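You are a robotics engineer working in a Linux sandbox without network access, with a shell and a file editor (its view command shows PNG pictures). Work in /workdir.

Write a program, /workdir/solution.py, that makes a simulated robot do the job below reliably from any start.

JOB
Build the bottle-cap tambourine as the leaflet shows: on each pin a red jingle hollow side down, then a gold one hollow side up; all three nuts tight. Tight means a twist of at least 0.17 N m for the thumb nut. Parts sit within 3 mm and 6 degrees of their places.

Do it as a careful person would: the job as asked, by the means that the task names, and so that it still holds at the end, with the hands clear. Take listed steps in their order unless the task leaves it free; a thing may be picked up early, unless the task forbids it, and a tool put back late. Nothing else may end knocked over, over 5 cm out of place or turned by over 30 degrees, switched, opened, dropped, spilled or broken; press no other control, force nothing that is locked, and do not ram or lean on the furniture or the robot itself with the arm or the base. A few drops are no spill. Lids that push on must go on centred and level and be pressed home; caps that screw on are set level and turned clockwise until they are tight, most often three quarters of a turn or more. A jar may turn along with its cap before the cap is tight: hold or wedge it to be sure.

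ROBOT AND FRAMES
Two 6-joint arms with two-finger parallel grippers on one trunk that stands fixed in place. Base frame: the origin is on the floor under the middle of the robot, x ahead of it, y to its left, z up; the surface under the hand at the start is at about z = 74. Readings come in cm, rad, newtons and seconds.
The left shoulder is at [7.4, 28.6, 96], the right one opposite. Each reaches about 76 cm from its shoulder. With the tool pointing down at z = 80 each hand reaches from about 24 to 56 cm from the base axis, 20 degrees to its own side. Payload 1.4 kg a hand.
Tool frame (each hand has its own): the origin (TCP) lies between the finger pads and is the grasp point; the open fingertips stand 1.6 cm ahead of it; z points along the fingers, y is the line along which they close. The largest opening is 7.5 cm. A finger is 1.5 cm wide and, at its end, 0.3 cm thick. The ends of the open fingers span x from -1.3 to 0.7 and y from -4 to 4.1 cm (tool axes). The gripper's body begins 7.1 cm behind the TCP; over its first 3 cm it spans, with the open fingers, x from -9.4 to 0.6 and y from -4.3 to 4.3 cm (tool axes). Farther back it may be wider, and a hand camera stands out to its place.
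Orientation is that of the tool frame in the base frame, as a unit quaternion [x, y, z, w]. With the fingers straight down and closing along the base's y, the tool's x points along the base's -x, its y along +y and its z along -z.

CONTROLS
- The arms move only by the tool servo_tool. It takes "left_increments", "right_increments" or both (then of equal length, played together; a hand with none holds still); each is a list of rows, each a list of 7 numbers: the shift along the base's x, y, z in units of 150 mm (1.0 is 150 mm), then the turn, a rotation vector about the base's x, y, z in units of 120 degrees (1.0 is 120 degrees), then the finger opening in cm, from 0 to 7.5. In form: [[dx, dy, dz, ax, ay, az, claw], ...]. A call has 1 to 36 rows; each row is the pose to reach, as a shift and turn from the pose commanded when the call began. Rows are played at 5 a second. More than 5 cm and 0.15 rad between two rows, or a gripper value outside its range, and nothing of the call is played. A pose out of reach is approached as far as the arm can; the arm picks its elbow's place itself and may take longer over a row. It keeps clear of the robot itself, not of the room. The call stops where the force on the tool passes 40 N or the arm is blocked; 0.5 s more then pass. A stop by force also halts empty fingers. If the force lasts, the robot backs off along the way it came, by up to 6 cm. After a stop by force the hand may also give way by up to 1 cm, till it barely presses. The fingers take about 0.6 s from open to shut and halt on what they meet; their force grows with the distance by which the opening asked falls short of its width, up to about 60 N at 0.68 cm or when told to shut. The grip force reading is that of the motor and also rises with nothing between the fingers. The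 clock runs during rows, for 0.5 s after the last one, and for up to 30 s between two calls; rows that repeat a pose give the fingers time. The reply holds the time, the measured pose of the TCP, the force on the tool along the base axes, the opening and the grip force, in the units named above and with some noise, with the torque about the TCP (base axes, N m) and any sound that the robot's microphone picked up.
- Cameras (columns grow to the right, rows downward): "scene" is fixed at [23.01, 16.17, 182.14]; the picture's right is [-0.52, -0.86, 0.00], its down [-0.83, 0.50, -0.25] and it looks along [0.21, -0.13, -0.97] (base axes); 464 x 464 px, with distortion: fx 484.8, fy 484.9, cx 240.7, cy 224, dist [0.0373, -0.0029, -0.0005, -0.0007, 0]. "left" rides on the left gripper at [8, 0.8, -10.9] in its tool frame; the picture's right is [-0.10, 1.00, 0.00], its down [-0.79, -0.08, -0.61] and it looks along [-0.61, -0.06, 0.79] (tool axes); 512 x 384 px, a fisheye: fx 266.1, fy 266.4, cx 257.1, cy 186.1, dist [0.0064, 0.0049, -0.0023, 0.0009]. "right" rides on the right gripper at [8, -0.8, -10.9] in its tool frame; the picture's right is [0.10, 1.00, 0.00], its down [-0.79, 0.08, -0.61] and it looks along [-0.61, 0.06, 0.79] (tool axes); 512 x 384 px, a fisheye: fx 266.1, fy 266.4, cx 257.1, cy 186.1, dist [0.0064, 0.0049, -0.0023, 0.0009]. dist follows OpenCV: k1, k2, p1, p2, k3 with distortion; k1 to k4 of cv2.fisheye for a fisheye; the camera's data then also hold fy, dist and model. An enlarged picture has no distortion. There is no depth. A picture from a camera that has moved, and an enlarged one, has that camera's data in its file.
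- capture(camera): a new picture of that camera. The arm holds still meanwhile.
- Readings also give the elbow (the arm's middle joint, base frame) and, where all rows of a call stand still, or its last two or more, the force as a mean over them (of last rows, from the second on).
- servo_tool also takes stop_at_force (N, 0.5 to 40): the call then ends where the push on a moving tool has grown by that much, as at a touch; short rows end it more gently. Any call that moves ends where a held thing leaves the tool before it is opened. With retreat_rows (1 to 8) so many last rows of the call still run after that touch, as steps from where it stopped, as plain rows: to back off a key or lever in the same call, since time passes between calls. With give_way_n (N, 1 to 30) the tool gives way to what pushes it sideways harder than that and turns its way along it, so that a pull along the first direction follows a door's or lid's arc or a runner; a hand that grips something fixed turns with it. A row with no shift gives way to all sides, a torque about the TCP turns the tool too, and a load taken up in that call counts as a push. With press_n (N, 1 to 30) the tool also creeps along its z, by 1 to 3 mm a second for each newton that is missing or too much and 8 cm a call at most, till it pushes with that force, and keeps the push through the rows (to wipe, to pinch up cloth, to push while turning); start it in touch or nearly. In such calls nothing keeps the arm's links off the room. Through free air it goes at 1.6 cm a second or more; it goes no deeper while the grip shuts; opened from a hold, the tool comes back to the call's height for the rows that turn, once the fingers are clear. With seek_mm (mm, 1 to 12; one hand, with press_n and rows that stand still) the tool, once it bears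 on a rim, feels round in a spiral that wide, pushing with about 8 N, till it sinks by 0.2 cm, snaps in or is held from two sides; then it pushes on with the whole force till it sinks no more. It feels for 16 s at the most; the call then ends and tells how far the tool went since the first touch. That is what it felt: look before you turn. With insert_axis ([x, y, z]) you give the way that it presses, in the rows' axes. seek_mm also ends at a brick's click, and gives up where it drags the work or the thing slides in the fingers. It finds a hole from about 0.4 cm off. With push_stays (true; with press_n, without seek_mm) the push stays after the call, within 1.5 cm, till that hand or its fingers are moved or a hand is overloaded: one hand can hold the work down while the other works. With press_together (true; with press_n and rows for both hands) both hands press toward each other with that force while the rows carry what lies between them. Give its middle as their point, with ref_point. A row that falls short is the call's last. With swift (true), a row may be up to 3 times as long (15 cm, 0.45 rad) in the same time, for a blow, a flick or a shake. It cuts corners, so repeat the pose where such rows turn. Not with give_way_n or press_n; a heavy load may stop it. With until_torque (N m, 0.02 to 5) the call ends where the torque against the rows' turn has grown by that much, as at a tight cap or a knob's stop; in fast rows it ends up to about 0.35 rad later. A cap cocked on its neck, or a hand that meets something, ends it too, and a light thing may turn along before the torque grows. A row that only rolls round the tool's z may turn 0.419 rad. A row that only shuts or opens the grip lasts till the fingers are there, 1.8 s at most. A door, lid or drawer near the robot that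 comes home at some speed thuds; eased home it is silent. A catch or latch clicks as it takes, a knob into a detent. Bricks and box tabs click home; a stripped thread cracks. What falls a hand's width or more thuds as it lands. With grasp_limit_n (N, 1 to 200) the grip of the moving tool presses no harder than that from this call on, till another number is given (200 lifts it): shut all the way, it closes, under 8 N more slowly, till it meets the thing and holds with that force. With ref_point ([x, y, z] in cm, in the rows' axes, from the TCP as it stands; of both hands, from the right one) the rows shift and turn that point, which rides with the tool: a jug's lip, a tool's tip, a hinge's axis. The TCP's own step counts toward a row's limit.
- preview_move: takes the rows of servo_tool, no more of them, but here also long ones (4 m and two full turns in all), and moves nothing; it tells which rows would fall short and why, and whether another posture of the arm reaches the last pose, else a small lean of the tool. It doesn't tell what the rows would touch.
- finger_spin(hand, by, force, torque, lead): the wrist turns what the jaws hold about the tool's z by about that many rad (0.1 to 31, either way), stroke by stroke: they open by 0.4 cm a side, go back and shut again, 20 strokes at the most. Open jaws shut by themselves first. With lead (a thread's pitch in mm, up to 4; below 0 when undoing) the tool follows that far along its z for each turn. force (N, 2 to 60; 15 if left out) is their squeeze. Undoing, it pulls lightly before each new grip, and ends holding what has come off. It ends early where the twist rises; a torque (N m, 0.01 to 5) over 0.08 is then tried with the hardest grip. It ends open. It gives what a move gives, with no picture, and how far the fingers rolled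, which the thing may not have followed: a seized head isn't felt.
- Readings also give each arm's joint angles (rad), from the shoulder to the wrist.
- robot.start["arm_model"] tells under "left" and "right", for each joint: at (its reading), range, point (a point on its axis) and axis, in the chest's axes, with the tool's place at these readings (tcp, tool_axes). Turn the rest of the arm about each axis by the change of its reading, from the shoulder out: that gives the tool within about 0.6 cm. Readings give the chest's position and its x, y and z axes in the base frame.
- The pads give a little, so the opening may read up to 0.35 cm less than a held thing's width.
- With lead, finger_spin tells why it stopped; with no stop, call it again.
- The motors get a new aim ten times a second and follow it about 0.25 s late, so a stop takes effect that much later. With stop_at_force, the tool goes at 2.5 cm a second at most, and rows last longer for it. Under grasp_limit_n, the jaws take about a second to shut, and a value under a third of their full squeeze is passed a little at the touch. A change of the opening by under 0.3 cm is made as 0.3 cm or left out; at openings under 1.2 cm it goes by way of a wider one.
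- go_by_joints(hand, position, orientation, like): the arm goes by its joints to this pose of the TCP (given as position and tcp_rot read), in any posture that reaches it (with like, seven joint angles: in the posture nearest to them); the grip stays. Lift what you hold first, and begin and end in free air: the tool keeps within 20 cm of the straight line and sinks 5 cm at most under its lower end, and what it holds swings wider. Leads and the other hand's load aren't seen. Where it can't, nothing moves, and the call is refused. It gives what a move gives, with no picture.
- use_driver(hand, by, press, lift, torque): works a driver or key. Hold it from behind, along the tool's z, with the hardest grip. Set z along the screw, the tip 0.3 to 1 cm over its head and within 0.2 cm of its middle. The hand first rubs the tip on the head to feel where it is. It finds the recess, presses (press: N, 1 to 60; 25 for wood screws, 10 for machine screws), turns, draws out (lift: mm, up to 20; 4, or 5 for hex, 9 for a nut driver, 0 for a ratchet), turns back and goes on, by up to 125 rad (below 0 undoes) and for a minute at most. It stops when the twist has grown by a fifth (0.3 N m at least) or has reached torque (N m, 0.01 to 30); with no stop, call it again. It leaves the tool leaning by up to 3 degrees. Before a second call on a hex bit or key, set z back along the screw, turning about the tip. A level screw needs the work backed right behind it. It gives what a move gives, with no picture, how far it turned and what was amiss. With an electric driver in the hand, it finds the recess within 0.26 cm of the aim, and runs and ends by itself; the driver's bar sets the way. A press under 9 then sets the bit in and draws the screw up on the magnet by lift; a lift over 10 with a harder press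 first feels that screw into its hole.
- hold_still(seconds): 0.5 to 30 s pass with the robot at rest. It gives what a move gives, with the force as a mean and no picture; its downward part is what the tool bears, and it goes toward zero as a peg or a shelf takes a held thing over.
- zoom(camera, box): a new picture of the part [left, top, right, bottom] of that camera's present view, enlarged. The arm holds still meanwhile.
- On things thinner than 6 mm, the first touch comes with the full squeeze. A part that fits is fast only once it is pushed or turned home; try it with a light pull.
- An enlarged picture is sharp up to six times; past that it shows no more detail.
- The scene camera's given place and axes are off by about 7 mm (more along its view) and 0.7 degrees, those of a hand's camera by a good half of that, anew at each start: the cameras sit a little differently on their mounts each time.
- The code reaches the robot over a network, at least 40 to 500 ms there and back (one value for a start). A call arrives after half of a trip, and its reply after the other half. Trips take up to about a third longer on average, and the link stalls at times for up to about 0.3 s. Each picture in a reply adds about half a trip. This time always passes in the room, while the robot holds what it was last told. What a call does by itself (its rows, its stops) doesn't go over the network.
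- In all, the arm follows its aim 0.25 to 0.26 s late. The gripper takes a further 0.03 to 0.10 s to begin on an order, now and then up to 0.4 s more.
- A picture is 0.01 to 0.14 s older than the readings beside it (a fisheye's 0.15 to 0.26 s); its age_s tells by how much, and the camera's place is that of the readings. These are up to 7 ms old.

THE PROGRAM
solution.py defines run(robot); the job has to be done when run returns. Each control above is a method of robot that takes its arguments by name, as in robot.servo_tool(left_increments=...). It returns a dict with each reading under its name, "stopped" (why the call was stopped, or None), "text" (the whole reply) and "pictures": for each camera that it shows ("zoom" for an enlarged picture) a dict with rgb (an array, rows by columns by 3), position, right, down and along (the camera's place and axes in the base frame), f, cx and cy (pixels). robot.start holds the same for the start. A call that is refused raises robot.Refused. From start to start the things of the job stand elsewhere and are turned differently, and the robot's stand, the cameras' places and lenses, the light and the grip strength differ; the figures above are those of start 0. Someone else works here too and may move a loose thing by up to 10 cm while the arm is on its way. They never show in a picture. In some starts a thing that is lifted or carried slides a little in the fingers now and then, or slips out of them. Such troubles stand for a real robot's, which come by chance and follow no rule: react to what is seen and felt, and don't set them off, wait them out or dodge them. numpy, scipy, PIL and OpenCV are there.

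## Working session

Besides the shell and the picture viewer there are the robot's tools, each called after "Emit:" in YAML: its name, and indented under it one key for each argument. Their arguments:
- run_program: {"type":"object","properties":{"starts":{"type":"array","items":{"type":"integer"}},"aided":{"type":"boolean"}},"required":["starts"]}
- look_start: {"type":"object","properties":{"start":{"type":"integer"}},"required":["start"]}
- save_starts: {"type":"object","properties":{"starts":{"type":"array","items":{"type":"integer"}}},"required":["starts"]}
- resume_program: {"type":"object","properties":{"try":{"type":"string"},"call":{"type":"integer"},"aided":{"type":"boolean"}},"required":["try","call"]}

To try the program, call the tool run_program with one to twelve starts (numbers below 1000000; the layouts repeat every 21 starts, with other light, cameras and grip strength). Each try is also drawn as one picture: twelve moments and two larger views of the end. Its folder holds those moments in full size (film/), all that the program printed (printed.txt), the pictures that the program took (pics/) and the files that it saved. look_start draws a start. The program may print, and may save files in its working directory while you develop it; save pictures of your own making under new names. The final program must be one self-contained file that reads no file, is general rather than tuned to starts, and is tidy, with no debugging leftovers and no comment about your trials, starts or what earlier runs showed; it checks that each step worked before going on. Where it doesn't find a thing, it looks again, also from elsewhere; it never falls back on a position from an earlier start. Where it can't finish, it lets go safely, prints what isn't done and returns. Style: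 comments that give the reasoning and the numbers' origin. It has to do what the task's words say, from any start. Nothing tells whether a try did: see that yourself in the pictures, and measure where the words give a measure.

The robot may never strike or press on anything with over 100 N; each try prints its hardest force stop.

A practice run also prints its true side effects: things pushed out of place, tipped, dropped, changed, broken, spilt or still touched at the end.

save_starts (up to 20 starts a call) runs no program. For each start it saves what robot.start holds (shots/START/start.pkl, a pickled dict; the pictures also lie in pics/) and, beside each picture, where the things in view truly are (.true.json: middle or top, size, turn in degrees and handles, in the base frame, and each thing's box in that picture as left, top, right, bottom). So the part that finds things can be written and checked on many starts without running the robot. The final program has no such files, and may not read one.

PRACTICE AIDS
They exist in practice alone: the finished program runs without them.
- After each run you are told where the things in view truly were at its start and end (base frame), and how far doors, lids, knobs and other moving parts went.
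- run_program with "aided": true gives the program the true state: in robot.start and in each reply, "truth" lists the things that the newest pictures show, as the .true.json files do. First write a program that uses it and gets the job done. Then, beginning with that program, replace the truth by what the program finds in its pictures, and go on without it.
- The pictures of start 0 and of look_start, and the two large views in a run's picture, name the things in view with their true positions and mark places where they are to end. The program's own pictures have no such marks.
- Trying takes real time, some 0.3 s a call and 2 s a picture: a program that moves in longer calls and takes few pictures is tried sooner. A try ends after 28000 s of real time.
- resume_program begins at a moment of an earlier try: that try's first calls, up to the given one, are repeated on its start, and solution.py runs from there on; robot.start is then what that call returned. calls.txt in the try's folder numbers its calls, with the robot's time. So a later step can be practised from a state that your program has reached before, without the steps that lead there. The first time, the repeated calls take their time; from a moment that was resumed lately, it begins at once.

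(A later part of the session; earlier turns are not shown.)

```bash
cd /workdir; cat src/50_job.py
```

```text
# ---------------------------------------------------------------- the job

NEAR = 28.0             # nothing is put down nearer to the trunk than this x
LEANS = (0.0, 0.1, 0.2, 0.3, 0.4, 0.5, 0.6, 0.7, -0.15, -0.3)   # rad; leaning the fingers outward adds up to 17 cm of reach
# A stray part is tipped by taking it at one lean and letting it go at another. Up to these leans hand and camera
# clear the table; to turn a jingle over takes more, so it is let go 2 or 6 cm above it.
TIPPING, TIPPING_FAR = (0.0, 0.2, 0.45, 0.7, 0.9, -0.3, -0.55), (-0.75, -1.0, -1.2)
# A part is let go this far over the hoop, with the fingertips clear of what is under it.
RELEASE = {RED: 0.95, GOLD: 1.1, BEAD: 0.5, NUT: CAP + 0.55}
PART_OPENING, RING_OPENING = 4.8, 6.0       # about 1 cm to spare on each side; the jingles wait 5.2 cm apart
RING_WIDTH = HOOP_OUTER - HOOP_INNER + 0.1  # flat pads don't get into the curve
# Where to aim (tool x, y; cm) after a part has met the tip of its post, which takes a miss of 0.15 cm.
RETRIES = [(0, 0), (0.12, 0), (-0.12, 0), (0, 0), (0, 0.13), (0, -0.13), (0.26, 0), (-0.26, 0)]
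# N m beyond the free run: 0.17 are asked for, and a reading is good to 0.05. The less will do where the fingers slip.
TWIST, LEAST_TWIST = 0.3, 0.24
MOST_TURNS = 10         # a nut seats after 6 to 7 turns
FORTH, BACK = 0.22, 0.33        # rad a row that the wrist rolls, with the nut and empty
MOST_ATTEMPTS, MOST_TROUBLES = 70, 8        # at the job's 21 steps in all, and troubles in a row


class Stance:
    """One way for a hand to hold a part that stands at some place."""

    def __init__(self, arm, lean, yaw, T, place=None, cost=0.0, cramped=False):
        self.arm, self.lean, self.yaw, self.pose, self.place, self.cramped = arm, lean, yaw, T, place, cramped
        self.cost = cost + 2 * cramped

    @cached_property
    def roomy(self):
        T = self.pose
        return not near_trunk(T) or self.arm.has_room(at_height(T, carry_height(T)), shifted(T, [-1, 0, 0]))

    @property
    def easy(self):
        """Clear of tall things, and with 1.5 cm of reach to spare."""
        outward = 1.5 * heading(self.arm.bearing(self.pose[:3, 3]))
        return not self.cramped and self.arm.bend(shifted(at_height(self.pose, carry_height(self.pose)), outward)) > 0


def like(stances):
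    """The arms and leans that occur among these stances."""
    return list(dict.fromkeys((stance.arm, stance.lean) for stance in stances))


def pinch(kind, lies, yaw, lean):
    """The hand's pose across the middle of a part that has the pose lies, the fingertips no lower than what bears it."""
    R, middle = hand_axes(yaw, lean), apply(lies, kind.middle)
    depth = min(0.7, middle[2] - apply(lies, kind.rims)[:, 2].min() + 0.25)
    corner = np.interp(lean, [-0.3, 0, 0.3], [-1.1, 0, 0.65])       # the lowest part of the fingertips
    return pose(R, middle - depth * UP - R @ [corner, 0, FINGERTIP])


def ring_grips(leans):
    """Hand poses in a ring's frame (origin on its top): across its width, midway between two posts."""
    for lean in leans:
        for k in np.arange(8) + 0.5:
            for way in (1, -1):
                R = hand_axes(k * np.pi / 4 + way * np.pi / 2, lean)
                # The fingertips span x from -1.3 to 0.7; their lowest corner stays just over the ring's underside.
                yield lean, pose(R, post_at(k) + (np.sin(lean) - 0.78) * UP - R @ [-0.3, 0, FINGERTIP])


class Job(Bench):
    def __init__(self, robot):
        super().__init__(robot)
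        self.carried = None                 # (kind, stance, pose in the tool's frame) of what a hand holds
        self.tried = []                     # the stances used since the last step that worked
        self.turned = dict.fromkeys(BOLTS, 0.0)     # the turns that each nut has been given
        self.twist = dict.fromkeys(BOLTS, 0.0)      # and the most twist that it has taken
        self.settled = None                 # where the hoop was put to be worked on

    # -- planning a carry

    def stances(self, kind, place, among=None, lies=None):
        """The ways to hold a part that stands at place. Small leans and rolls and a well bent elbow cost least.

        One that has the pose lies is held across its level diameter, even where that means brushing something.
        """
        discs, hand, found = self.obstacles(place), hand_points(PART_OPENING), []
        if lies is not None:
            hand = np.vstack([hand_points(2 * kind.radius + spare) for spare in (0, 1)])
        for arm, lean in among or product(self.arms, LEANS):
            failed = sum(old.arm is arm and old.lean == lean for old in self.tried)
            # The wrist doesn't bend far back, so there the hand comes from the side.
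            rolls = [0, 0.5, -0.5, 1, -1, 1.5, -1.5] if lean > -0.7 else [1.5, -1.5, 1.85, -1.85]
            yaws = arm.bearing(place) + np.array(rolls)
            if lies is not None and abs(lies[2, 2]) < 0.97:
                yaws = np.arctan2(lies[1, 2], lies[0, 2]) + np.array([0, np.pi])
            for yaw in yaws:
                T = off_table(kind.grip(place, yaw, lean)) if lies is None else raised(pinch(kind, lies, yaw, lean), 0.45)
                bent = 0 if folded(arm, T) else arm.bend(T, at_height(T, carry_height(T)))
                lack = max(0, 0.15 - clearance(apply(T, hand), discs)) if bent > 0.35 else np.inf
                if lack <= (0 if lies is None else 1):
                    hidden = max(0, 16 - (T @ arm.mount)[0, 3])     # the robot's stand gets in the camera's way
                    roll = wrapped(yaw - arm.bearing(place))
                    cost = abs(lean) + 0.4 * abs(roll) + 1.5 * max(0, 0.8 - bent) + 0.2 * (failed + hidden) + 15 * lack
                    found.append(Stance(arm, lean, yaw, T, place, cost, self.cramped(hand, T)))
        return found

    def pair_up(self, firsts, lasts, cost=None):
        """The cheapest two stances of one arm. Unless a cost says otherwise the lean is kept, and the part stays level."""
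        pairs = [(a, b) for a in firsts for b in lasts if a.arm is b.arm and (cost or a.lean == b.lean)]
        for a, b in sorted(pairs, key=lambda pair: pair[0].cost + pair[1].cost + (cost(*pair) if cost else 0)):
            self.park(a.arm.other)
            if a.roomy and b.roomy:
                return a, b

    def free_spots(self, near):
        """Places on the bare table, in easy reach and with room for the fingers, the nearest first."""
        spots = np.stack([GRID_X, GRID_Y, np.full_like(GRID_X, TABLE)], -1)[::5, ::5][self.room[::5, ::5] > 3.5]
        discs = self.obstacles(near) + [[*self.hoop[:2, 3], HOOP_OUTER + 1, CARRY]]
        return sorted((p for p in spots if p[0] > NEAR and self.ends[0] + 10 < p[1] < self.ends[1] - 10
                       and 25 < min(apart(p, arm.base) for arm in self.arms) < 46
                       and clearance(p[None] - 9 * UP, discs) > 5), key=lambda p: apart(p, near))

    def plan_move(self, kind, firsts, spots):
        """Two stances that bring a part, level, to the first of these spots that it can be brought to."""
        for spot in spots if firsts else []:
            pair = self.pair_up(firsts, [last for last in self.stances(kind, spot, like(firsts)) if last.easy])
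            if pair:
                return pair

    def plan_tipping(self, kind, firsts, ends):
        """Two stances that bring a part onto the bare table so that one of the directions ends comes to point up.

        A nut gets there by way of its rim. What can't be done from here leads to a spot where it can.
        """
        steady = 1.8 if kind is NUT and max(end[2] for end in ends) < -0.6 else kind.steady
        among = list(product({first.arm: None for first in firsts}, TIPPING + TIPPING_FAR * kind.jingle))
        spots = self.free_spots(firsts[0].place)[:112:7]
        lasts = [last for spot in spots for last in self.stances(BEAD, spot, among) if last.easy]
        tippable = {(*last.place, last.yaw) for last in lasts if last.lean == max(TIPPING)}

        def cost(first, last):
            tilt = np.arccos(min(1, max(last.pose[2, :3] @ first.pose[:3, :3].T @ end for end in ends)))
            amiss = 1.2 * tilt if tilt < steady else 8
            if tilt >= kind.steady:     # there is more to do, which goes best 37 cm from the shoulder or more
                amiss += 3 * ((*last.place, last.yaw) not in tippable) + 0.15 * max(0, 37 - apart(last.place, last.arm.base))
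            fall = carry_height(last.pose) - CARRY      # it rolls on about as far as it falls, back under the hand
            room = self.room_at([last.place, last.place + fall * heading(last.yaw)]).min()
            return amiss + fall / max(room, 1) + 0.02 * apart(first.place, last.place)

        return self.pair_up(firsts, lasts, cost)

    # -- small parts

    def relist(self, kind, old, new):
        self.loose[kind] = [new if p is old else p for p in self.loose[kind]]
        return new

    def hover(self, stance, high, opening):
        """Stop where the fingertips are clear over a part that high."""
        self.tried.append(stance)
        stance.arm.opening = opening
        stance.arm.arrive(*stance.arm.way_to(raised(stance.pose, high + 1.8), CARRY))

    def lift(self, kind, stance, grip, lies, high):
        """Take the part that has the pose lies, with the hand at grip."""
        arm = stance.arm
        arm.come_down(grip, high + 1.2)
        try:
            arm.grip(22, 2 * kind.radius)
        except Trouble:
            if not kind.jingle or arm.width < 2 * kind.radius or arm.lost:
                raise
            arm.fingers(arm.width + 0.8)        # they have caught the hoop under it, which is a little wider
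            arm.come_down(raised(grip, 0.45), 1.0)
            arm.grip(22, 2 * kind.radius)
        self.loose[kind] = [p for p in self.loose[kind] if p is not stance.place]
        self.carried = kind, stance, inverse(arm.pose) @ lies
        arm.move(raised(arm.pose, 1.2), pace=0.5)       # slowly off the peg

    def pick(self, kind, stance):
        log(kind.name, "from", stance.place, stance.arm.name, "lean", stance.lean, "roll %.1f" % (stance.yaw - stance.arm.bearing(stance.place)), "t", stance.arm.reply["t"])
        self.hover(stance, kind.high, PART_OPENING)
        seen = self.find_part(stance.arm, kind, stance.place)
        self.lift(kind, stance, kind.grip(seen, stance.yaw, stance.lean), flat_pose(seen), kind.high)

    def let_go(self):
        self.carried[1].arm.fingers(PART_OPENING)
        self.carried = None

    def set_down(self, stance):
        """Put the carried part at the stance's place, and return that."""
        kind, _, held = self.carried
        arm, R = stance.arm, stance.pose[:3, :3]
        rims = apply(held, kind.rims) @ R.T
        T = off_table(pose(R, stance.place - [*rims[:, :2].mean(0), rims[:, 2].min()]))
        arm.move(*arm.way_to(raised(T, 1.5), carry_height(T)))
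        arm.move(raised(T, -0.3), pace=0.5, free=False)
        arm.relax()
        self.let_go()
        arm.rise(carry_height(T))
        self.loose[kind].append(stance.place)
        self.ruled_out = [(other, p) for other, p in self.ruled_out if apart(p, stance.place) > 3]
        return stance.place

    def ferry(self, kind, place, suits=lambda spot: True, among=None):
        """Move a part to the nearest free spot that suits, and return that spot."""
        plan = self.plan_move(kind, self.stances(kind, place, among), islice(filter(suits, self.free_spots(place)), 40))
        if not plan:
            self.ruled_out.append((kind, place))
            raise Trouble("no hand can move the %s at %s" % (kind.name, np.round(place[:2])))
        log("ferry to", plan[1].place)
        self.pick(kind, plan[0])
        return self.set_down(plan[1])

    def retrieve(self, kind, place, up=None):
        """Get a stray part to stand right side up where it can be taken as usual, and return that place.

        Beads and nuts stand on either end, unless up tells which way the end now points that is to be on top.
        """
        self.ruled_out.append((kind, place))        # if this fails, the other parts have their turn first
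        for _ in range(6):
            lies = self.examine(kind, place)
            axis, (x, y, z) = lies[:3, 2], apply(lies, kind.middle) - kind.middle
            ends = [axis] if kind.jingle else [axis, -axis] if up is None else [axis * np.sign(axis @ up)]
            place = self.relist(kind, place, np.array([x, y, z if z > TABLE + 0.5 else TABLE]))
            firsts = self.stances(kind, place, product(self.arms, TIPPING), lies)
            if max(end[2] for end in ends) > 0.97 and (self.stances(kind, place) or not firsts):
                return place
            plan = firsts and self.plan_tipping(kind, firsts, ends)
            if not plan:
                break
            first, last = plan
            log("tip", first.arm.name, "lean", first.lean, last.lean, "roll %.1f %.1f" % (wrapped(first.yaw - first.arm.bearing(place)), last.yaw - last.arm.bearing(last.place)), "cost %.1f %.1f" % (first.cost, last.cost), last.place, "t", first.arm.reply["t"])
            self.hover(first, BEAD.high, 2 * kind.radius + 1)
            view = first.arm.zoom_on(place + kind.middle, 60)
            fit = max((fit_at(view, kind.tumbled_edges, lies, [0.15, 0.15, 0.15, 0.03, 0.03, 1e-3], reach, 0.1)
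                       for reach in (0.5, 1.2)), key=lambda fit: fit.match)
            log("   again", gap(fit.pose, lies)[:3], "share %.2f" % fit.share)
            lies = fit.pose if fit.share > 0.4 else lies        # from here it may be hidden
            self.lift(kind, first, pinch(kind, lies, first.yaw, first.lean), lies, BEAD.high)
            place = self.set_down(last)
            up = None if up is None else last.pose[:3, :3] @ first.pose[:3, :3].T @ ends[0]
        raise Trouble("no hand can set up the %s at %s" % (kind.name, np.round(place[:2])))

    def draw_near(self, place):
        """Drag a nut that is too far off to be pinched, with the shut fingertips hooked behind it.

        With the camera turned to the side the hand can lean till it lies almost in line with the arm.
        """
        arm = min(self.arms, key=lambda arm: apart(place, arm.base))
        hand, discs, plans = hand_points(0), self.obstacles(place), []

        def hook(R, at):
            behind = R[:, 2] * [1, 1, 0] / np.linalg.norm(R[:2, 2])
            return pose(R, at + (NUT.radius + 0.8) * behind + 0.4 * UP - R @ [-0.1, 0, FINGERTIP])

        for lean, roll, aside, length in product((0.7, 0.8, 0.9, 1.0), (1.57, -1.57), (0, 0.2, -0.2, 0.4, -0.4), (8, 5, 3)):
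            yaw = arm.bearing(place) + aside
            R, pull = hand_axes(yaw, lean) @ turn([0, 0, roll]), -length * heading(yaw)
            way = [hook(R, place + share * pull) for share in (0, 0.5, 1)]
            if self.room_at(place + pull)[0] > 2 and arm.bend(*way, at_height(way[0], CARRY)) > 0.45:
                if clearance(np.vstack([apply(T, hand) for T in way]), discs) > 0.3:
< truncated lines 257-400 >
...een(self.hoop, goal, s) @ G for s in np.linspace(0, share, 4)]
            self.park(arm.other)
            if not any(map(near_trunk, way)) or arm.has_room(*way):
                return arm, G, share
        raise Trouble("no hand can shift the hoop")

    def slide_hoop(self, goal, near, angle):
        """Slide the hoop over the table by its rim, till it is within near (cm) and angle (rad) of goal."""
        for _ in range(6):
            miss = gap(goal, self.hoop)
            if np.linalg.norm(miss[:2]) < near and abs(miss[5]) < angle:
                return
            arm, G, share = self.slide_plan(goal)
            log("slide", miss[:2], "%.0f" % np.degrees(miss[5]), arm.name, "share", share, "t", arm.reply["t"])
            arm.opening = RING_OPENING
            arm.arrive(*arm.way_to(raised(self.hoop @ G, 5), CARRY + 1))
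            start = self.refit_hoop(arm.capture(), 1.0)
            start = flat_pose(start[:3, 3], yaw_of(start))
            arm.come_down(start @ G, 2.5)
            arm.grip(30, RING_WIDTH)
            held = inverse(arm.pose) @ self.hoop
            way = [raised(between(start, goal, s) @ G, 0.1) for s in np.linspace(0, share, 12)[1:]]
            arm.move(*way, pace=2.0, free=False)
            arm.relax()
            slid = arm.pose @ held
            self.hoop = flat_pose([*slid[:2, 3], HOOP_TOP], yaw_of(slid))
            arm.fingers(RING_OPENING)
            arm.move(raised(arm.pose, 5), pace=1.5, rest=1)
            self.refit_hoop(arm.capture(), 1.0)
        raise Trouble("the hoop does not get to its place")

    # -- the teal hoop

    def teal_grip(self, arm):
        """The grip on the teal hoop nearest to the arm."""
        hand, discs = hand_points(RING_OPENING), self.obstacles(self.teal)
        for _, G in sorted(ring_grips((0, 0.2, 0.4)), key=lambda g: (g[0], apart((self.teal @ g[1])[:3, 3], arm.base))):
            T = self.teal @ G
            if (arm.bend(T, raised(T, 8)) > 0.4 and clearance(apply(T, hand), discs) > 0
                    and (not near_trunk(T) or arm.has_room(raised(T, 8), T))):
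                return G
        raise Trouble("no hand can take the teal hoop")

    def take_teal(self, arm):
        """Lift the teal hoop; returns its pose in the tool's frame."""
        self.park(arm.other)
        arm.opening = RING_OPENING
        for height in (6, 2.5):       # the first look shows its holes, between which it is taken
            G = self.teal_grip(arm)
            arm.arrive(*arm.way_to(raised(self.teal @ G, height), CARRY + 1))
            view = arm.capture()
            seen = view.pose @ self.find_teal(view, inverse(view.pose) @ self.teal, 1.0)
            self.teal = flat_pose([*seen[:2, 3], self.teal[2, 3]], yaw_of(seen))
        ring = flat_pose(seen[:3, 3], yaw_of(seen))
        ring = raised(ring, gap(seen @ G, ring @ G)[2])     # after a fall it may lie aslant
        arm.come_down(ring @ G, 2)
        arm.grip(200, RING_WIDTH)
        held = inverse(arm.pose) @ ring
        self.carried = None, Stance(arm, 0, 0, arm.pose), held
        arm.move(raised(arm.pose, 1.5), pace=0.5)
        arm.move(at_height(arm.pose, CARRY + 2), rest=1)
        was = held  # DEV
        held = arm.mount @ self.find_teal(arm.capture(), inverse(arm.mount) @ held, 0.6)
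        log("   held", gap(held, was)[:3], np.degrees(gap(held, was)[3:]))
        return held

    def fit_teal(self):
        """Lower the teal hoop over all three bolts at once."""
        self.bring_hoop_near()
        arm = self.left
        log("teal t", arm.reply["t"])
        held = self.take_teal(arm)
        turns = sorted((held @ flat_pose([0, 0, 0], k * np.pi / 4) for k in range(8)),
                       key=lambda Z: apart((self.hoop @ inverse(Z))[:3, 3], arm.base))
        held = next((Z for Z in turns if arm.bend(*(raised(self.hoop @ inverse(Z), z) for z in (CAP, 9))) > 0.5), None)
        if held is None:
            raise Trouble("the teal hoop cannot be brought over the bolts")
        holes = [post_at(k) - HOOP_THICK * UP for k in BOLTS]
        H = self.hoop
        for _ in range(5):
            entry = raised(flat_pose(H[:3, 3], yaw_of(H)) @ inverse(held), BOLT_HIGH + HOOP_THICK)
            hover = arm.pose_at(arm.sunk(arm.joints_for(entry), held[:3, 3], H[2, 3] + BOLT_HIGH + HOOP_THICK + 0.7))
            arm.arrive(*arm.way_to(hover, CARRY + 2))
            for look in range(4):
                view = arm.capture()
                H = self.refit_hoop(view, least=0.15)
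                held = arm.mount @ self.find_teal(view, inverse(arm.mount) @ held, 0.3)
                points, tips = apply(held, holes), apply(H, [post_at(k) + BOLT_HIGH * UP for k in BOLTS])
                miss = np.linalg.norm(arm.landing(arm.q, points, tips), axis=1).max()
                log("   miss", arm.landing(arm.q, points, tips).ravel(), "heights", (apply(arm.pose, points) - tips)[:, 2])
                if miss < 0.1 or miss > 0.3 or look == 3 or not arm.aim(points, tips, 0.07):
                    break
            if miss > 0.1:
                continue
            point, tip = points.mean(0), tips.mean(0)
            entry = arm.pose_at(arm.sunk(arm.q, point, tip[2]))
            arm.sink(point, tip[2] - 0.5, raised(entry, -1.2))
            view = arm.capture()
            seen = view.pose @ self.find_teal(view, inverse(arm.mount) @ held, 0.6)
            log("   down", (apply(arm.pose, points) - tips)[:, 2], (apply(seen, holes) - tips)[:, 2], arm.reply[arm.name + "_force"])
            if (apply(seen, holes) - tips)[:, 2].max() < -0.3:
                break
            arm.move(raised(arm.pose, 1.5), pace=0.6, free=False)
        else:
            raise Trouble("the teal hoop does not go over the bolts")
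        arm.move(raised(entry, -2.2), pace=0.4, free=False)
        arm.fingers(RING_OPENING)
        self.carried, self.capped = None, True
        arm.move(raised(entry, 2), pace=1.2, rest=1)
        self.refit_hoop(arm.capture())

    # -- the nuts

    def facing(self, k):
        """The hoop's turn that puts bolt k on the right arm's side and a little away from the left hand."""
        return self.right.bearing(self.hoop[:3, 3]) + np.pi + 0.4 - k * np.pi / 4

    def face_bolt(self, k):
        """Bring bolt k to where the upright right hand can roll freely over it."""
        self.bring_hoop_near()
        self.slide_hoop(flat_pose(self.hoop[:3, 3], self.facing(k)), 3.0, 0.25)

    def start_nut(self, k):
        """Set a nut on bolt k. The thread holds it 0.5 cm over the teal hoop; one that slides down has not caught it."""
        self.face_bolt(k)
        self.turned[k] = self.twist[k] = 0.0
        if self.fit_part(NUT, k) > 0.25:
            log("SLID DOWN")
            self.turned[k] = MOST_TURNS

    def reverse_nut(self, k):
        """A nut catches the thread with one face only, and both look alike: take it off again and turn it over."""
        self.face_bolt(k)
        self.fitted[NUT].remove(k)
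        self.pending = NUT, k
        place = apply(self.hoop, post_at(k) + (CAP + 0.1) * UP)
        spot = self.ferry(NUT, place, among=[(self.right, 0.0)])
        self.pending = None
        self.retrieve(NUT, spot, -UP)

    def hold_down(self, k):
        """The left fingertips press on the teal hoop opposite bolt k, the hand leaning away from the right one."""
        arm = self.left
        arm.opening = 0

        def touch(R):
            return pose(R, apply(self.hoop, post_at(k + 4) + CAP * UP) - R @ [-0.3, 0, FINGERTIP])

        for yaw in (0, 0.3, 0.6, 0.9):
            R = turn([0, 0, yaw]) @ turn([-0.7, 0, 0]) @ hand_axes(0)
            if arm.bend(touch(R), raised(touch(R), 5)) > 0.6:
                break
        arm.arrive(*arm.way_to(raised(touch(R), 4), CARRY + 2))
        self.refit_hoop(arm.capture(), 2.5, least=0.2)      # the free strokes have pushed it about
        arm.arrive(raised(touch(R), 1.5), pace=1.5)
        arm.move(raised(touch(R), -1.8), pace=0.5, free=False)      # the soft arm makes 7 N of that
        log("   hold", yaw, gap(arm.pose, touch(R))[:3], arm.reply["left_force"])
        if abs(gap(arm.pose, touch(R))[2]) > 0.9:
            raise Trouble("the left hand does not rest on the teal hoop")

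    def screw_home(self, k):
        """Run the nut on bolt k down and tighten it, stroke by stroke."""
        arm, holding, idle = self.right, False, []
        self.face_bolt(k)
        self.park(self.left)
        nut = apply(self.hoop, post_at(k))
        yaw = arm.bearing(nut)

        def grip(roll):
            return NUT.grip(nut, yaw + roll, 0)

        def widest():
            for sweep in (1.8, 1.6, 1.4, 1.1, 0.8):
                if arm.bend(grip(0)) > 0.3 and arm.has_room(*(grip(r) for r in np.linspace(sweep, -sweep, 9))):
                    return sweep
            raise Trouble("the right hand has no room to turn the nut")

        def roll_to(end, pace, height=0.0, **options):
            rolls = np.linspace(roll, end, int(abs(end - roll) / pace) + 2)[1:]
            arm.follow([arm.joints_for(raised(grip(r), height)) for r in rolls], free=False, swift=True, **options)
            return end

        arm.opening, sweep, roll = PART_OPENING, None, 0.0
        while self.turned[k] < MOST_TURNS and self.twist[k] < TWIST:
            turns = self.turned[k]
            nut[2] = HOOP_TOP + CAP + max(0, 0.55 - 0.1 * turns)        # it starts 5.5 mm up; the pitch is 1 mm
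            if sweep is None:
                arm.move(*arm.way_to(raised(grip(0), 1.5), CARRY))
                sweep = widest()
            if turns > 4.9 and not holding:
                self.hoop = shifted(self.hoop, (nut - apply(self.hoop, post_at(k))) * [1, 1, 0])
                self.hold_down(k)
                holding, sweep = True, widest()
            roll = roll_to(sweep, BACK, 0.4, rest=2)
            nut = self.find_part(arm, NUT, nut)
            arm.move(grip(sweep), pace=0.5)
            arm.grip(50 if holding else 12, 2 * NUT.radius)     # the pads pass on about 0.012 N m for each newton
            while roll > 0.01 - sweep and self.twist[k] < TWIST:
                # A seated nut gains 0.07 N m a radian; steps reckoned with 0.12 don't overshoot.
                step = min(roll + sweep, max(0.45, (TWIST - self.twist[k]) / 0.12) if holding else np.inf)
                roll = roll_to(roll - step, FORTH if turns and self.twist[k] < 0.1 else 0.13)
                self.turned[k] += step / (2 * np.pi)
                torque = arm.reply["right_torque"][2]
                if holding:
                    self.twist[k] = max(self.twist[k], torque - np.median(idle or [0.1]))
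                else:
                    idle.append(torque)
                log("      turns %.2f" % self.turned[k], "torque %.2f" % torque, gap(arm.pose, grip(roll))[:3], arm.width, "t", arm.reply["t"])
            arm.relax()
            arm.fingers(PART_OPENING)
        log("TIGHT" if self.twist[k] >= LEAST_TWIST else "LOOSE", k, "idle %.2f" % np.median(idle or [0.1]), "t", arm.reply["t"])
        arm.rise(CARRY)
        self.left.rise(CARRY + 2)
        self.refit_hoop(arm.capture(), 2.5)
        if self.twist[k] < LEAST_TWIST:
            raise Trouble("the nut does not get tight")

    # -- all of it

    def steps_left(self):
        """What the leaflet still asks for, in its order, as (what, how). The nut nearest to the right hand is first."""
        if self.hoop is None:
            return [("finding the parts, and all that follows", self.survey)]
        steps = [("a " + kind.name, partial(self.fit_part, kind, k))
                 for kind in (RED, GOLD, BEAD) for k in POSTS[kind] if k not in self.fitted[kind]]
        if not self.capped:
            steps.append(("the teal hoop", self.fit_teal))
        loose = [k for k in BOLTS if self.twist[k] < LEAST_TWIST]
        for k in sorted(loose, key=lambda k: abs(wrapped(self.facing(k) - yaw_of(self.hoop)))):
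            if k not in self.fitted[NUT]:
                steps.append(("a nut", partial(self.start_nut, k)))
            elif self.turned[k] >= MOST_TURNS:
                steps.append(("turning a nut over", partial(self.reverse_nut, k)))
            steps.append(("tightening a nut", partial(self.screw_home, k)))
        return steps

    def put_back(self):
        """Set a carried part on the table, or the teal hoop where it was taken."""
        kind, stance, _ = self.carried
        arm = stance.arm
        arm.rise(CARRY + 2)
        if kind is None:
            arm.move(*arm.way_to(raised(stance.pose, 1.5), CARRY + 2))
            arm.move(stance.pose, pace=0.5, free=False)
            return arm.fingers(RING_OPENING)
        plan = self.plan_move(kind, [stance], self.free_spots(arm.pose[:3, 3]))
        if plan:
            self.set_down(plan[1])

    def clear_hands(self):
        """Put down what is carried, let go of what is not, and lift both hands."""
        if self.carried:
            arm = self.carried[1].arm
            # What has shifted in the fingers may be jammed on a post, and would lift the hoop with it.
            if arm.width > 1 and not (arm.lost and self.pending):
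                with suppress(Trouble):
                    self.put_back()
            self.carried = None
        for arm in self.arms:
            if arm.opening == 0 and arm.width > 0.1:
                arm.fingers(min(arm.width + 2, 7.5))
            arm.rise(CARRY + 2)
        self.left.regain_track()        # in case the right arm was stopped on its way up

    def build(self):
        """Work through the leaflet. After any trouble the hands are cleared and everything is looked for anew."""
        troubles = 0
        for _ in range(MOST_ATTEMPTS):
            if not self.steps_left() or troubles > MOST_TROUBLES:
                break
            try:
                if troubles:
                    self.clear_hands()
                    self.look_around()
                self.steps_left()[0][1]()
                troubles, self.tried = 0, []
            except Exception as trouble:        # also a refused call, or a fit to a picture that shows nothing
                log("TROUBLE", [what for what, _ in self.steps_left()[:1]], trouble, "" if isinstance(trouble, Trouble) else __import__("traceback").format_exc())
                print("Trouble: %s" % trouble)
                troubles += 1
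            checkpoint(self)
        for finish in (self.clear_hands, partial(self.park, self.left), partial(self.park, self.right)):
            with suppress(Exception):       # whatever stops one of these, the others are still worth doing
                finish()
        undone = [what for what, _ in self.steps_left()]
        print("Not done: " + "; ".join(undone) if undone else "The tambourine is built, with all three nuts tight.")


def run(robot):
    Job(robot).build()


def log(*words):  # DEV
    print(*words)  # DEV


def checkpoint(job):  # DEV
    pass  # DEV
```

```bash
cd /workdir; sed -n 250,405p src/50_job.py
```

```text
        for lean, roll, aside, length in product((0.7, 0.8, 0.9, 1.0), (1.57, -1.57), (0, 0.2, -0.2, 0.4, -0.4), (8, 5, 3)):
            yaw = arm.bearing(place) + aside
            R, pull = hand_axes(yaw, lean) @ turn([0, 0, roll]), -length * heading(yaw)
            way = [hook(R, place + share * pull) for share in (0, 0.5, 1)]
            if self.room_at(place + pull)[0] > 2 and arm.bend(*way, at_height(way[0], CARRY)) > 0.45:
                if clearance(np.vstack([apply(T, hand) for T in way]), discs) > 0.3:
                    plans.append((lean + abs(aside) - 0.1 * length + 2 * self.cramped(hand, *way), R, pull))
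        if not plans:
            raise Trouble("no hand reaches the nut at %s" % np.round(place[:2]))
        _, R, pull = min(plans, key=lambda plan: plan[0])
        log("draw", place, pull, R[:, 2])
        self.park(arm.other)
        arm.opening = 0
        arm.arrive(*arm.way_to(raised(hook(R, place + pull), 6), CARRY), raised(hook(R, place), 3))
        seen = self.find_part(arm, NUT, place)
        arm.arrive(raised(hook(R, seen), 1.5), pace=1.0)
        pressed = raised(hook(R, seen), -1.2)       # a few newtons keep the tips on the table
        arm.move(pressed, pace=0.5, free=False)
        log("   on it", gap(arm.pose, hook(R, seen))[:3], arm.reply[arm.name + "_force"])
        arm.follow(arm.path_through([shifted(pressed, pull)], 0.8, arm.joints_for(pressed)), free=False)
        arm.move(raised(hook(R, seen + pull), 3), pace=1.0, rest=1)
        return self.relist(NUT, place, np.r_[self.find_part(arm, NUT, seen + pull, 4)[:2], TABLE])

    def thread(self, k, stance):
        """Bring the held part's hole onto post k. Returns the hand's pose with the hole at the post's tip, and that tip."""
        kind, first, guess = self.carried
        arm, axes, held = stance.arm, stance.pose[:3, :3], guess
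        tip, retries = apply(self.hoop, post_at(k) + UP * post_high(k)), list(RETRIES)
        for _ in range(len(RETRIES) + 3):
            point = apply(held, kind.mouth * UP)
            q = arm.joints_for(pose(axes, tip - axes @ point))
            if q is None or not retries:
                break
            over = kind.radius + kind.mouth + (0.9 if self.capped else 0.5)     # from that high the tip shows
            arm.arrive(*arm.way_to(arm.pose_at(arm.sunk(q, point, tip[2] + over)), CARRY))
            held = self.held_part(arm, kind, held)
            self.carried, point = (kind, first, held), apply(held, kind.mouth * UP) + [*retries[0], 0]
            tip = self.tip_of(arm, k)
            log("   miss", arm.landing(arm.q, [point], [tip]))
            for _ in range(4):
                t = arm.reply["t"]  # DEV
                aimed = arm.aim([point], [tip], 0.05)
                if not aimed:
                    break
                tip = self.tip_of(arm, k)
                log("   aimed", "%.1f s" % (arm.reply["t"] - t), arm.landing(arm.q, [point], [tip]))
                if np.linalg.norm(arm.landing(arm.q, [point], [tip])) < 0.075:
                    break
            if not aimed:
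                continue
            R = arm.pose_at(arm.sunk(arm.q, point, tip[2]))[:3, :3]
            entry = pose(R, tip - R @ point)
            self.pending = kind, k
            arm.sink(point, tip[2] - 0.5, raised(entry, -0.9))
            log("   down", apply(arm.pose, point) - tip, arm.reply[arm.name + "_force"])
            if apply(arm.pose, point)[2] < tip[2] - 0.55:       # a part that stands on the tip reads 0.2 to 0.3 lower
                return entry, tip
            log("   BLOCKED")
            retries.pop(0)
            arm.move(raised(arm.pose, 1.2), pace=0.6, free=False)
        raise Trouble("the %s does not go onto its post" % kind.name)

    def fit_part(self, kind, k):
        """Take a waiting part and put it on post k. Returns how much lower than expected it has come to sit."""
        if not self.loose[kind]:
            raise Trouble("a %s is missing" % kind.name)
        self.bring_hoop_near()
        # A stray part comes first, since it may be in the way of the others.
        place = min(self.loose[kind], key=lambda p: (self.doubts(kind, p), not kind.astray(p), apart(p, self.hoop[:3, 3])))
        if kind.astray(place):
            place = self.retrieve(kind, place)
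        # Leaning more than 0.5 rad, the camera is too low to judge the post's place; a stretched arm can't be aimed finely.
        lasts = [b for b in self.stances(kind, apply(self.hoop, post_at(k) + RELEASE[kind] * UP))
                 if b.lean <= 0.5 and b.arm.bend(raised(b.pose, 5)) > 0.62]
        for _ in range(3):
            if kind is NUT and not self.stances(kind, place):
                place = self.draw_near(place)
        plan = self.pair_up(self.stances(kind, place), lasts)
        if not plan:
            place = self.ferry(kind, place, lambda spot: any(arm.bend(kind.grip(spot, arm.bearing(spot), lean)) > 0.7
                                                             for arm, lean in like(lasts)))
            plan = self.pair_up(self.stances(kind, place), lasts)
        if not plan:
            raise Trouble("no hand can bring the %s to its post" % kind.name)
        arm = plan[0].arm
        self.pick(kind, plan[0])
        log("   to post", k, "roll %.1f" % (plan[1].yaw - arm.bearing(plan[1].pose[:3, 3])))
        entry, tip = self.thread(k, plan[1])
        if kind is not NUT:
            arm.move(raised(entry, RELEASE[kind] + kind.mouth - post_high(k)), pace=0.5, free=False)
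        self.let_go()
        arm.move(raised(entry, 1.0), pace=1.2, rest=1)
        seat = tip + (SEAT[kind] + 0.5 * (kind is NUT) - post_high(k)) * UP
        seen = self.find_part(arm, kind, seat, 0.8)
        if np.linalg.norm(seen - seat) > 0.8:
            raise Trouble("the %s does not sit on its post" % kind.name)
        self.fitted[kind].append(k)
        self.pending = None
        return seat[2] - seen[2]

    # -- the hoop as a whole

    def work_place(self):
        """Where the hoop should lie: the right hand serves all posts, and the left brings the teal hoop.

        Returns that place and the loose parts that stand in the way there.
        """
        here = self.hoop[:3, 3]
        need = min(HOOP_OUTER + 1, self.room_at(here)[0] - 0.3)
        best = (np.inf, here, [])
        for goal in [here] + [np.array([x, y, HOOP_TOP]) for x in range(37, 56) for y in range(-15, 16)]:
            way = np.linspace(here, goal, 12)
            far = max(0, apart(goal, self.right.base) - 47) + max(0, apart(goal, self.left.base) - 54)
            cost = far + 0.1 * apart(goal, here) + 2 * (goal is not here)
            if cost < best[0] and self.room_at(way).min() > need:
                in_way = [(kind, p) for kind, p in self.on_table()
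                          if goal is not here and min(apart(p, w) for w in way[1:]) < HOOP_OUTER + 3]
                best = min(best, (cost + len(in_way), goal, in_way), key=lambda choice: choice[0])
        return best[1:]

    def bring_hoop_near(self):
        here = self.hoop[:3, 3]
        if self.settled is not None and apart(here, self.settled) < 3:
            return
        goal, in_way = self.work_place()
        log("work place", goal, len(in_way))
        for kind, place in in_way:
            place = self.retrieve(kind, place) if kind.astray(place) else place
            self.ferry(kind, place, lambda spot: min(apart(spot, w) for w in np.linspace(here, goal, 12)) > HOOP_OUTER + 5)
        self.slide_hoop(flat_pose(goal, yaw_of(self.hoop)), 1.5, np.pi)
        self.settled = self.hoop[:3, 3]

    def slide_plan(self, goal):
        """The arm and grip that take the hoop farthest toward goal, and the share of the way that they manage."""
        hand, discs, plans = hand_points(RING_OPENING), self.obstacles(hoop=False), []
        for lean, G in ring_grips((0, 0.25, 0.5)):
            G = raised(G, CAP * self.capped)
            if clearance(apply(self.hoop @ G, hand_points(RING_WIDTH + 0.2)), self.post_discs(self.hoop)) < 0:
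                continue
            for arm in self.arms:
                done = 0
                for share in np.linspace(0, 1, 11):
                    T = between(self.hoop, goal, share) @ G
                    if T[0, 3] < NEAR or arm.bend(T, raised(T, 5)) < 0.5 or clearance(apply(T, hand), discs) < 0.2:
                        break
                    done = share
                if done:
                    plans.append((done - 0.1 * lean + 0.02 * arm.bend(self.hoop @ G), arm, G, done))
        for _, arm, G, share in sorted(plans, key=lambda plan: -plan[0]):
            way = [raised(self.hoop @ G, 5)] + [between(self.hoop, goal, s) @ G for s in np.linspace(0, share, 4)]
            self.park(arm.other)
            if not any(map(near_trunk, way)) or arm.has_room(*way):
                return arm, G, share
        raise Trouble("no hand can shift the hoop")
```

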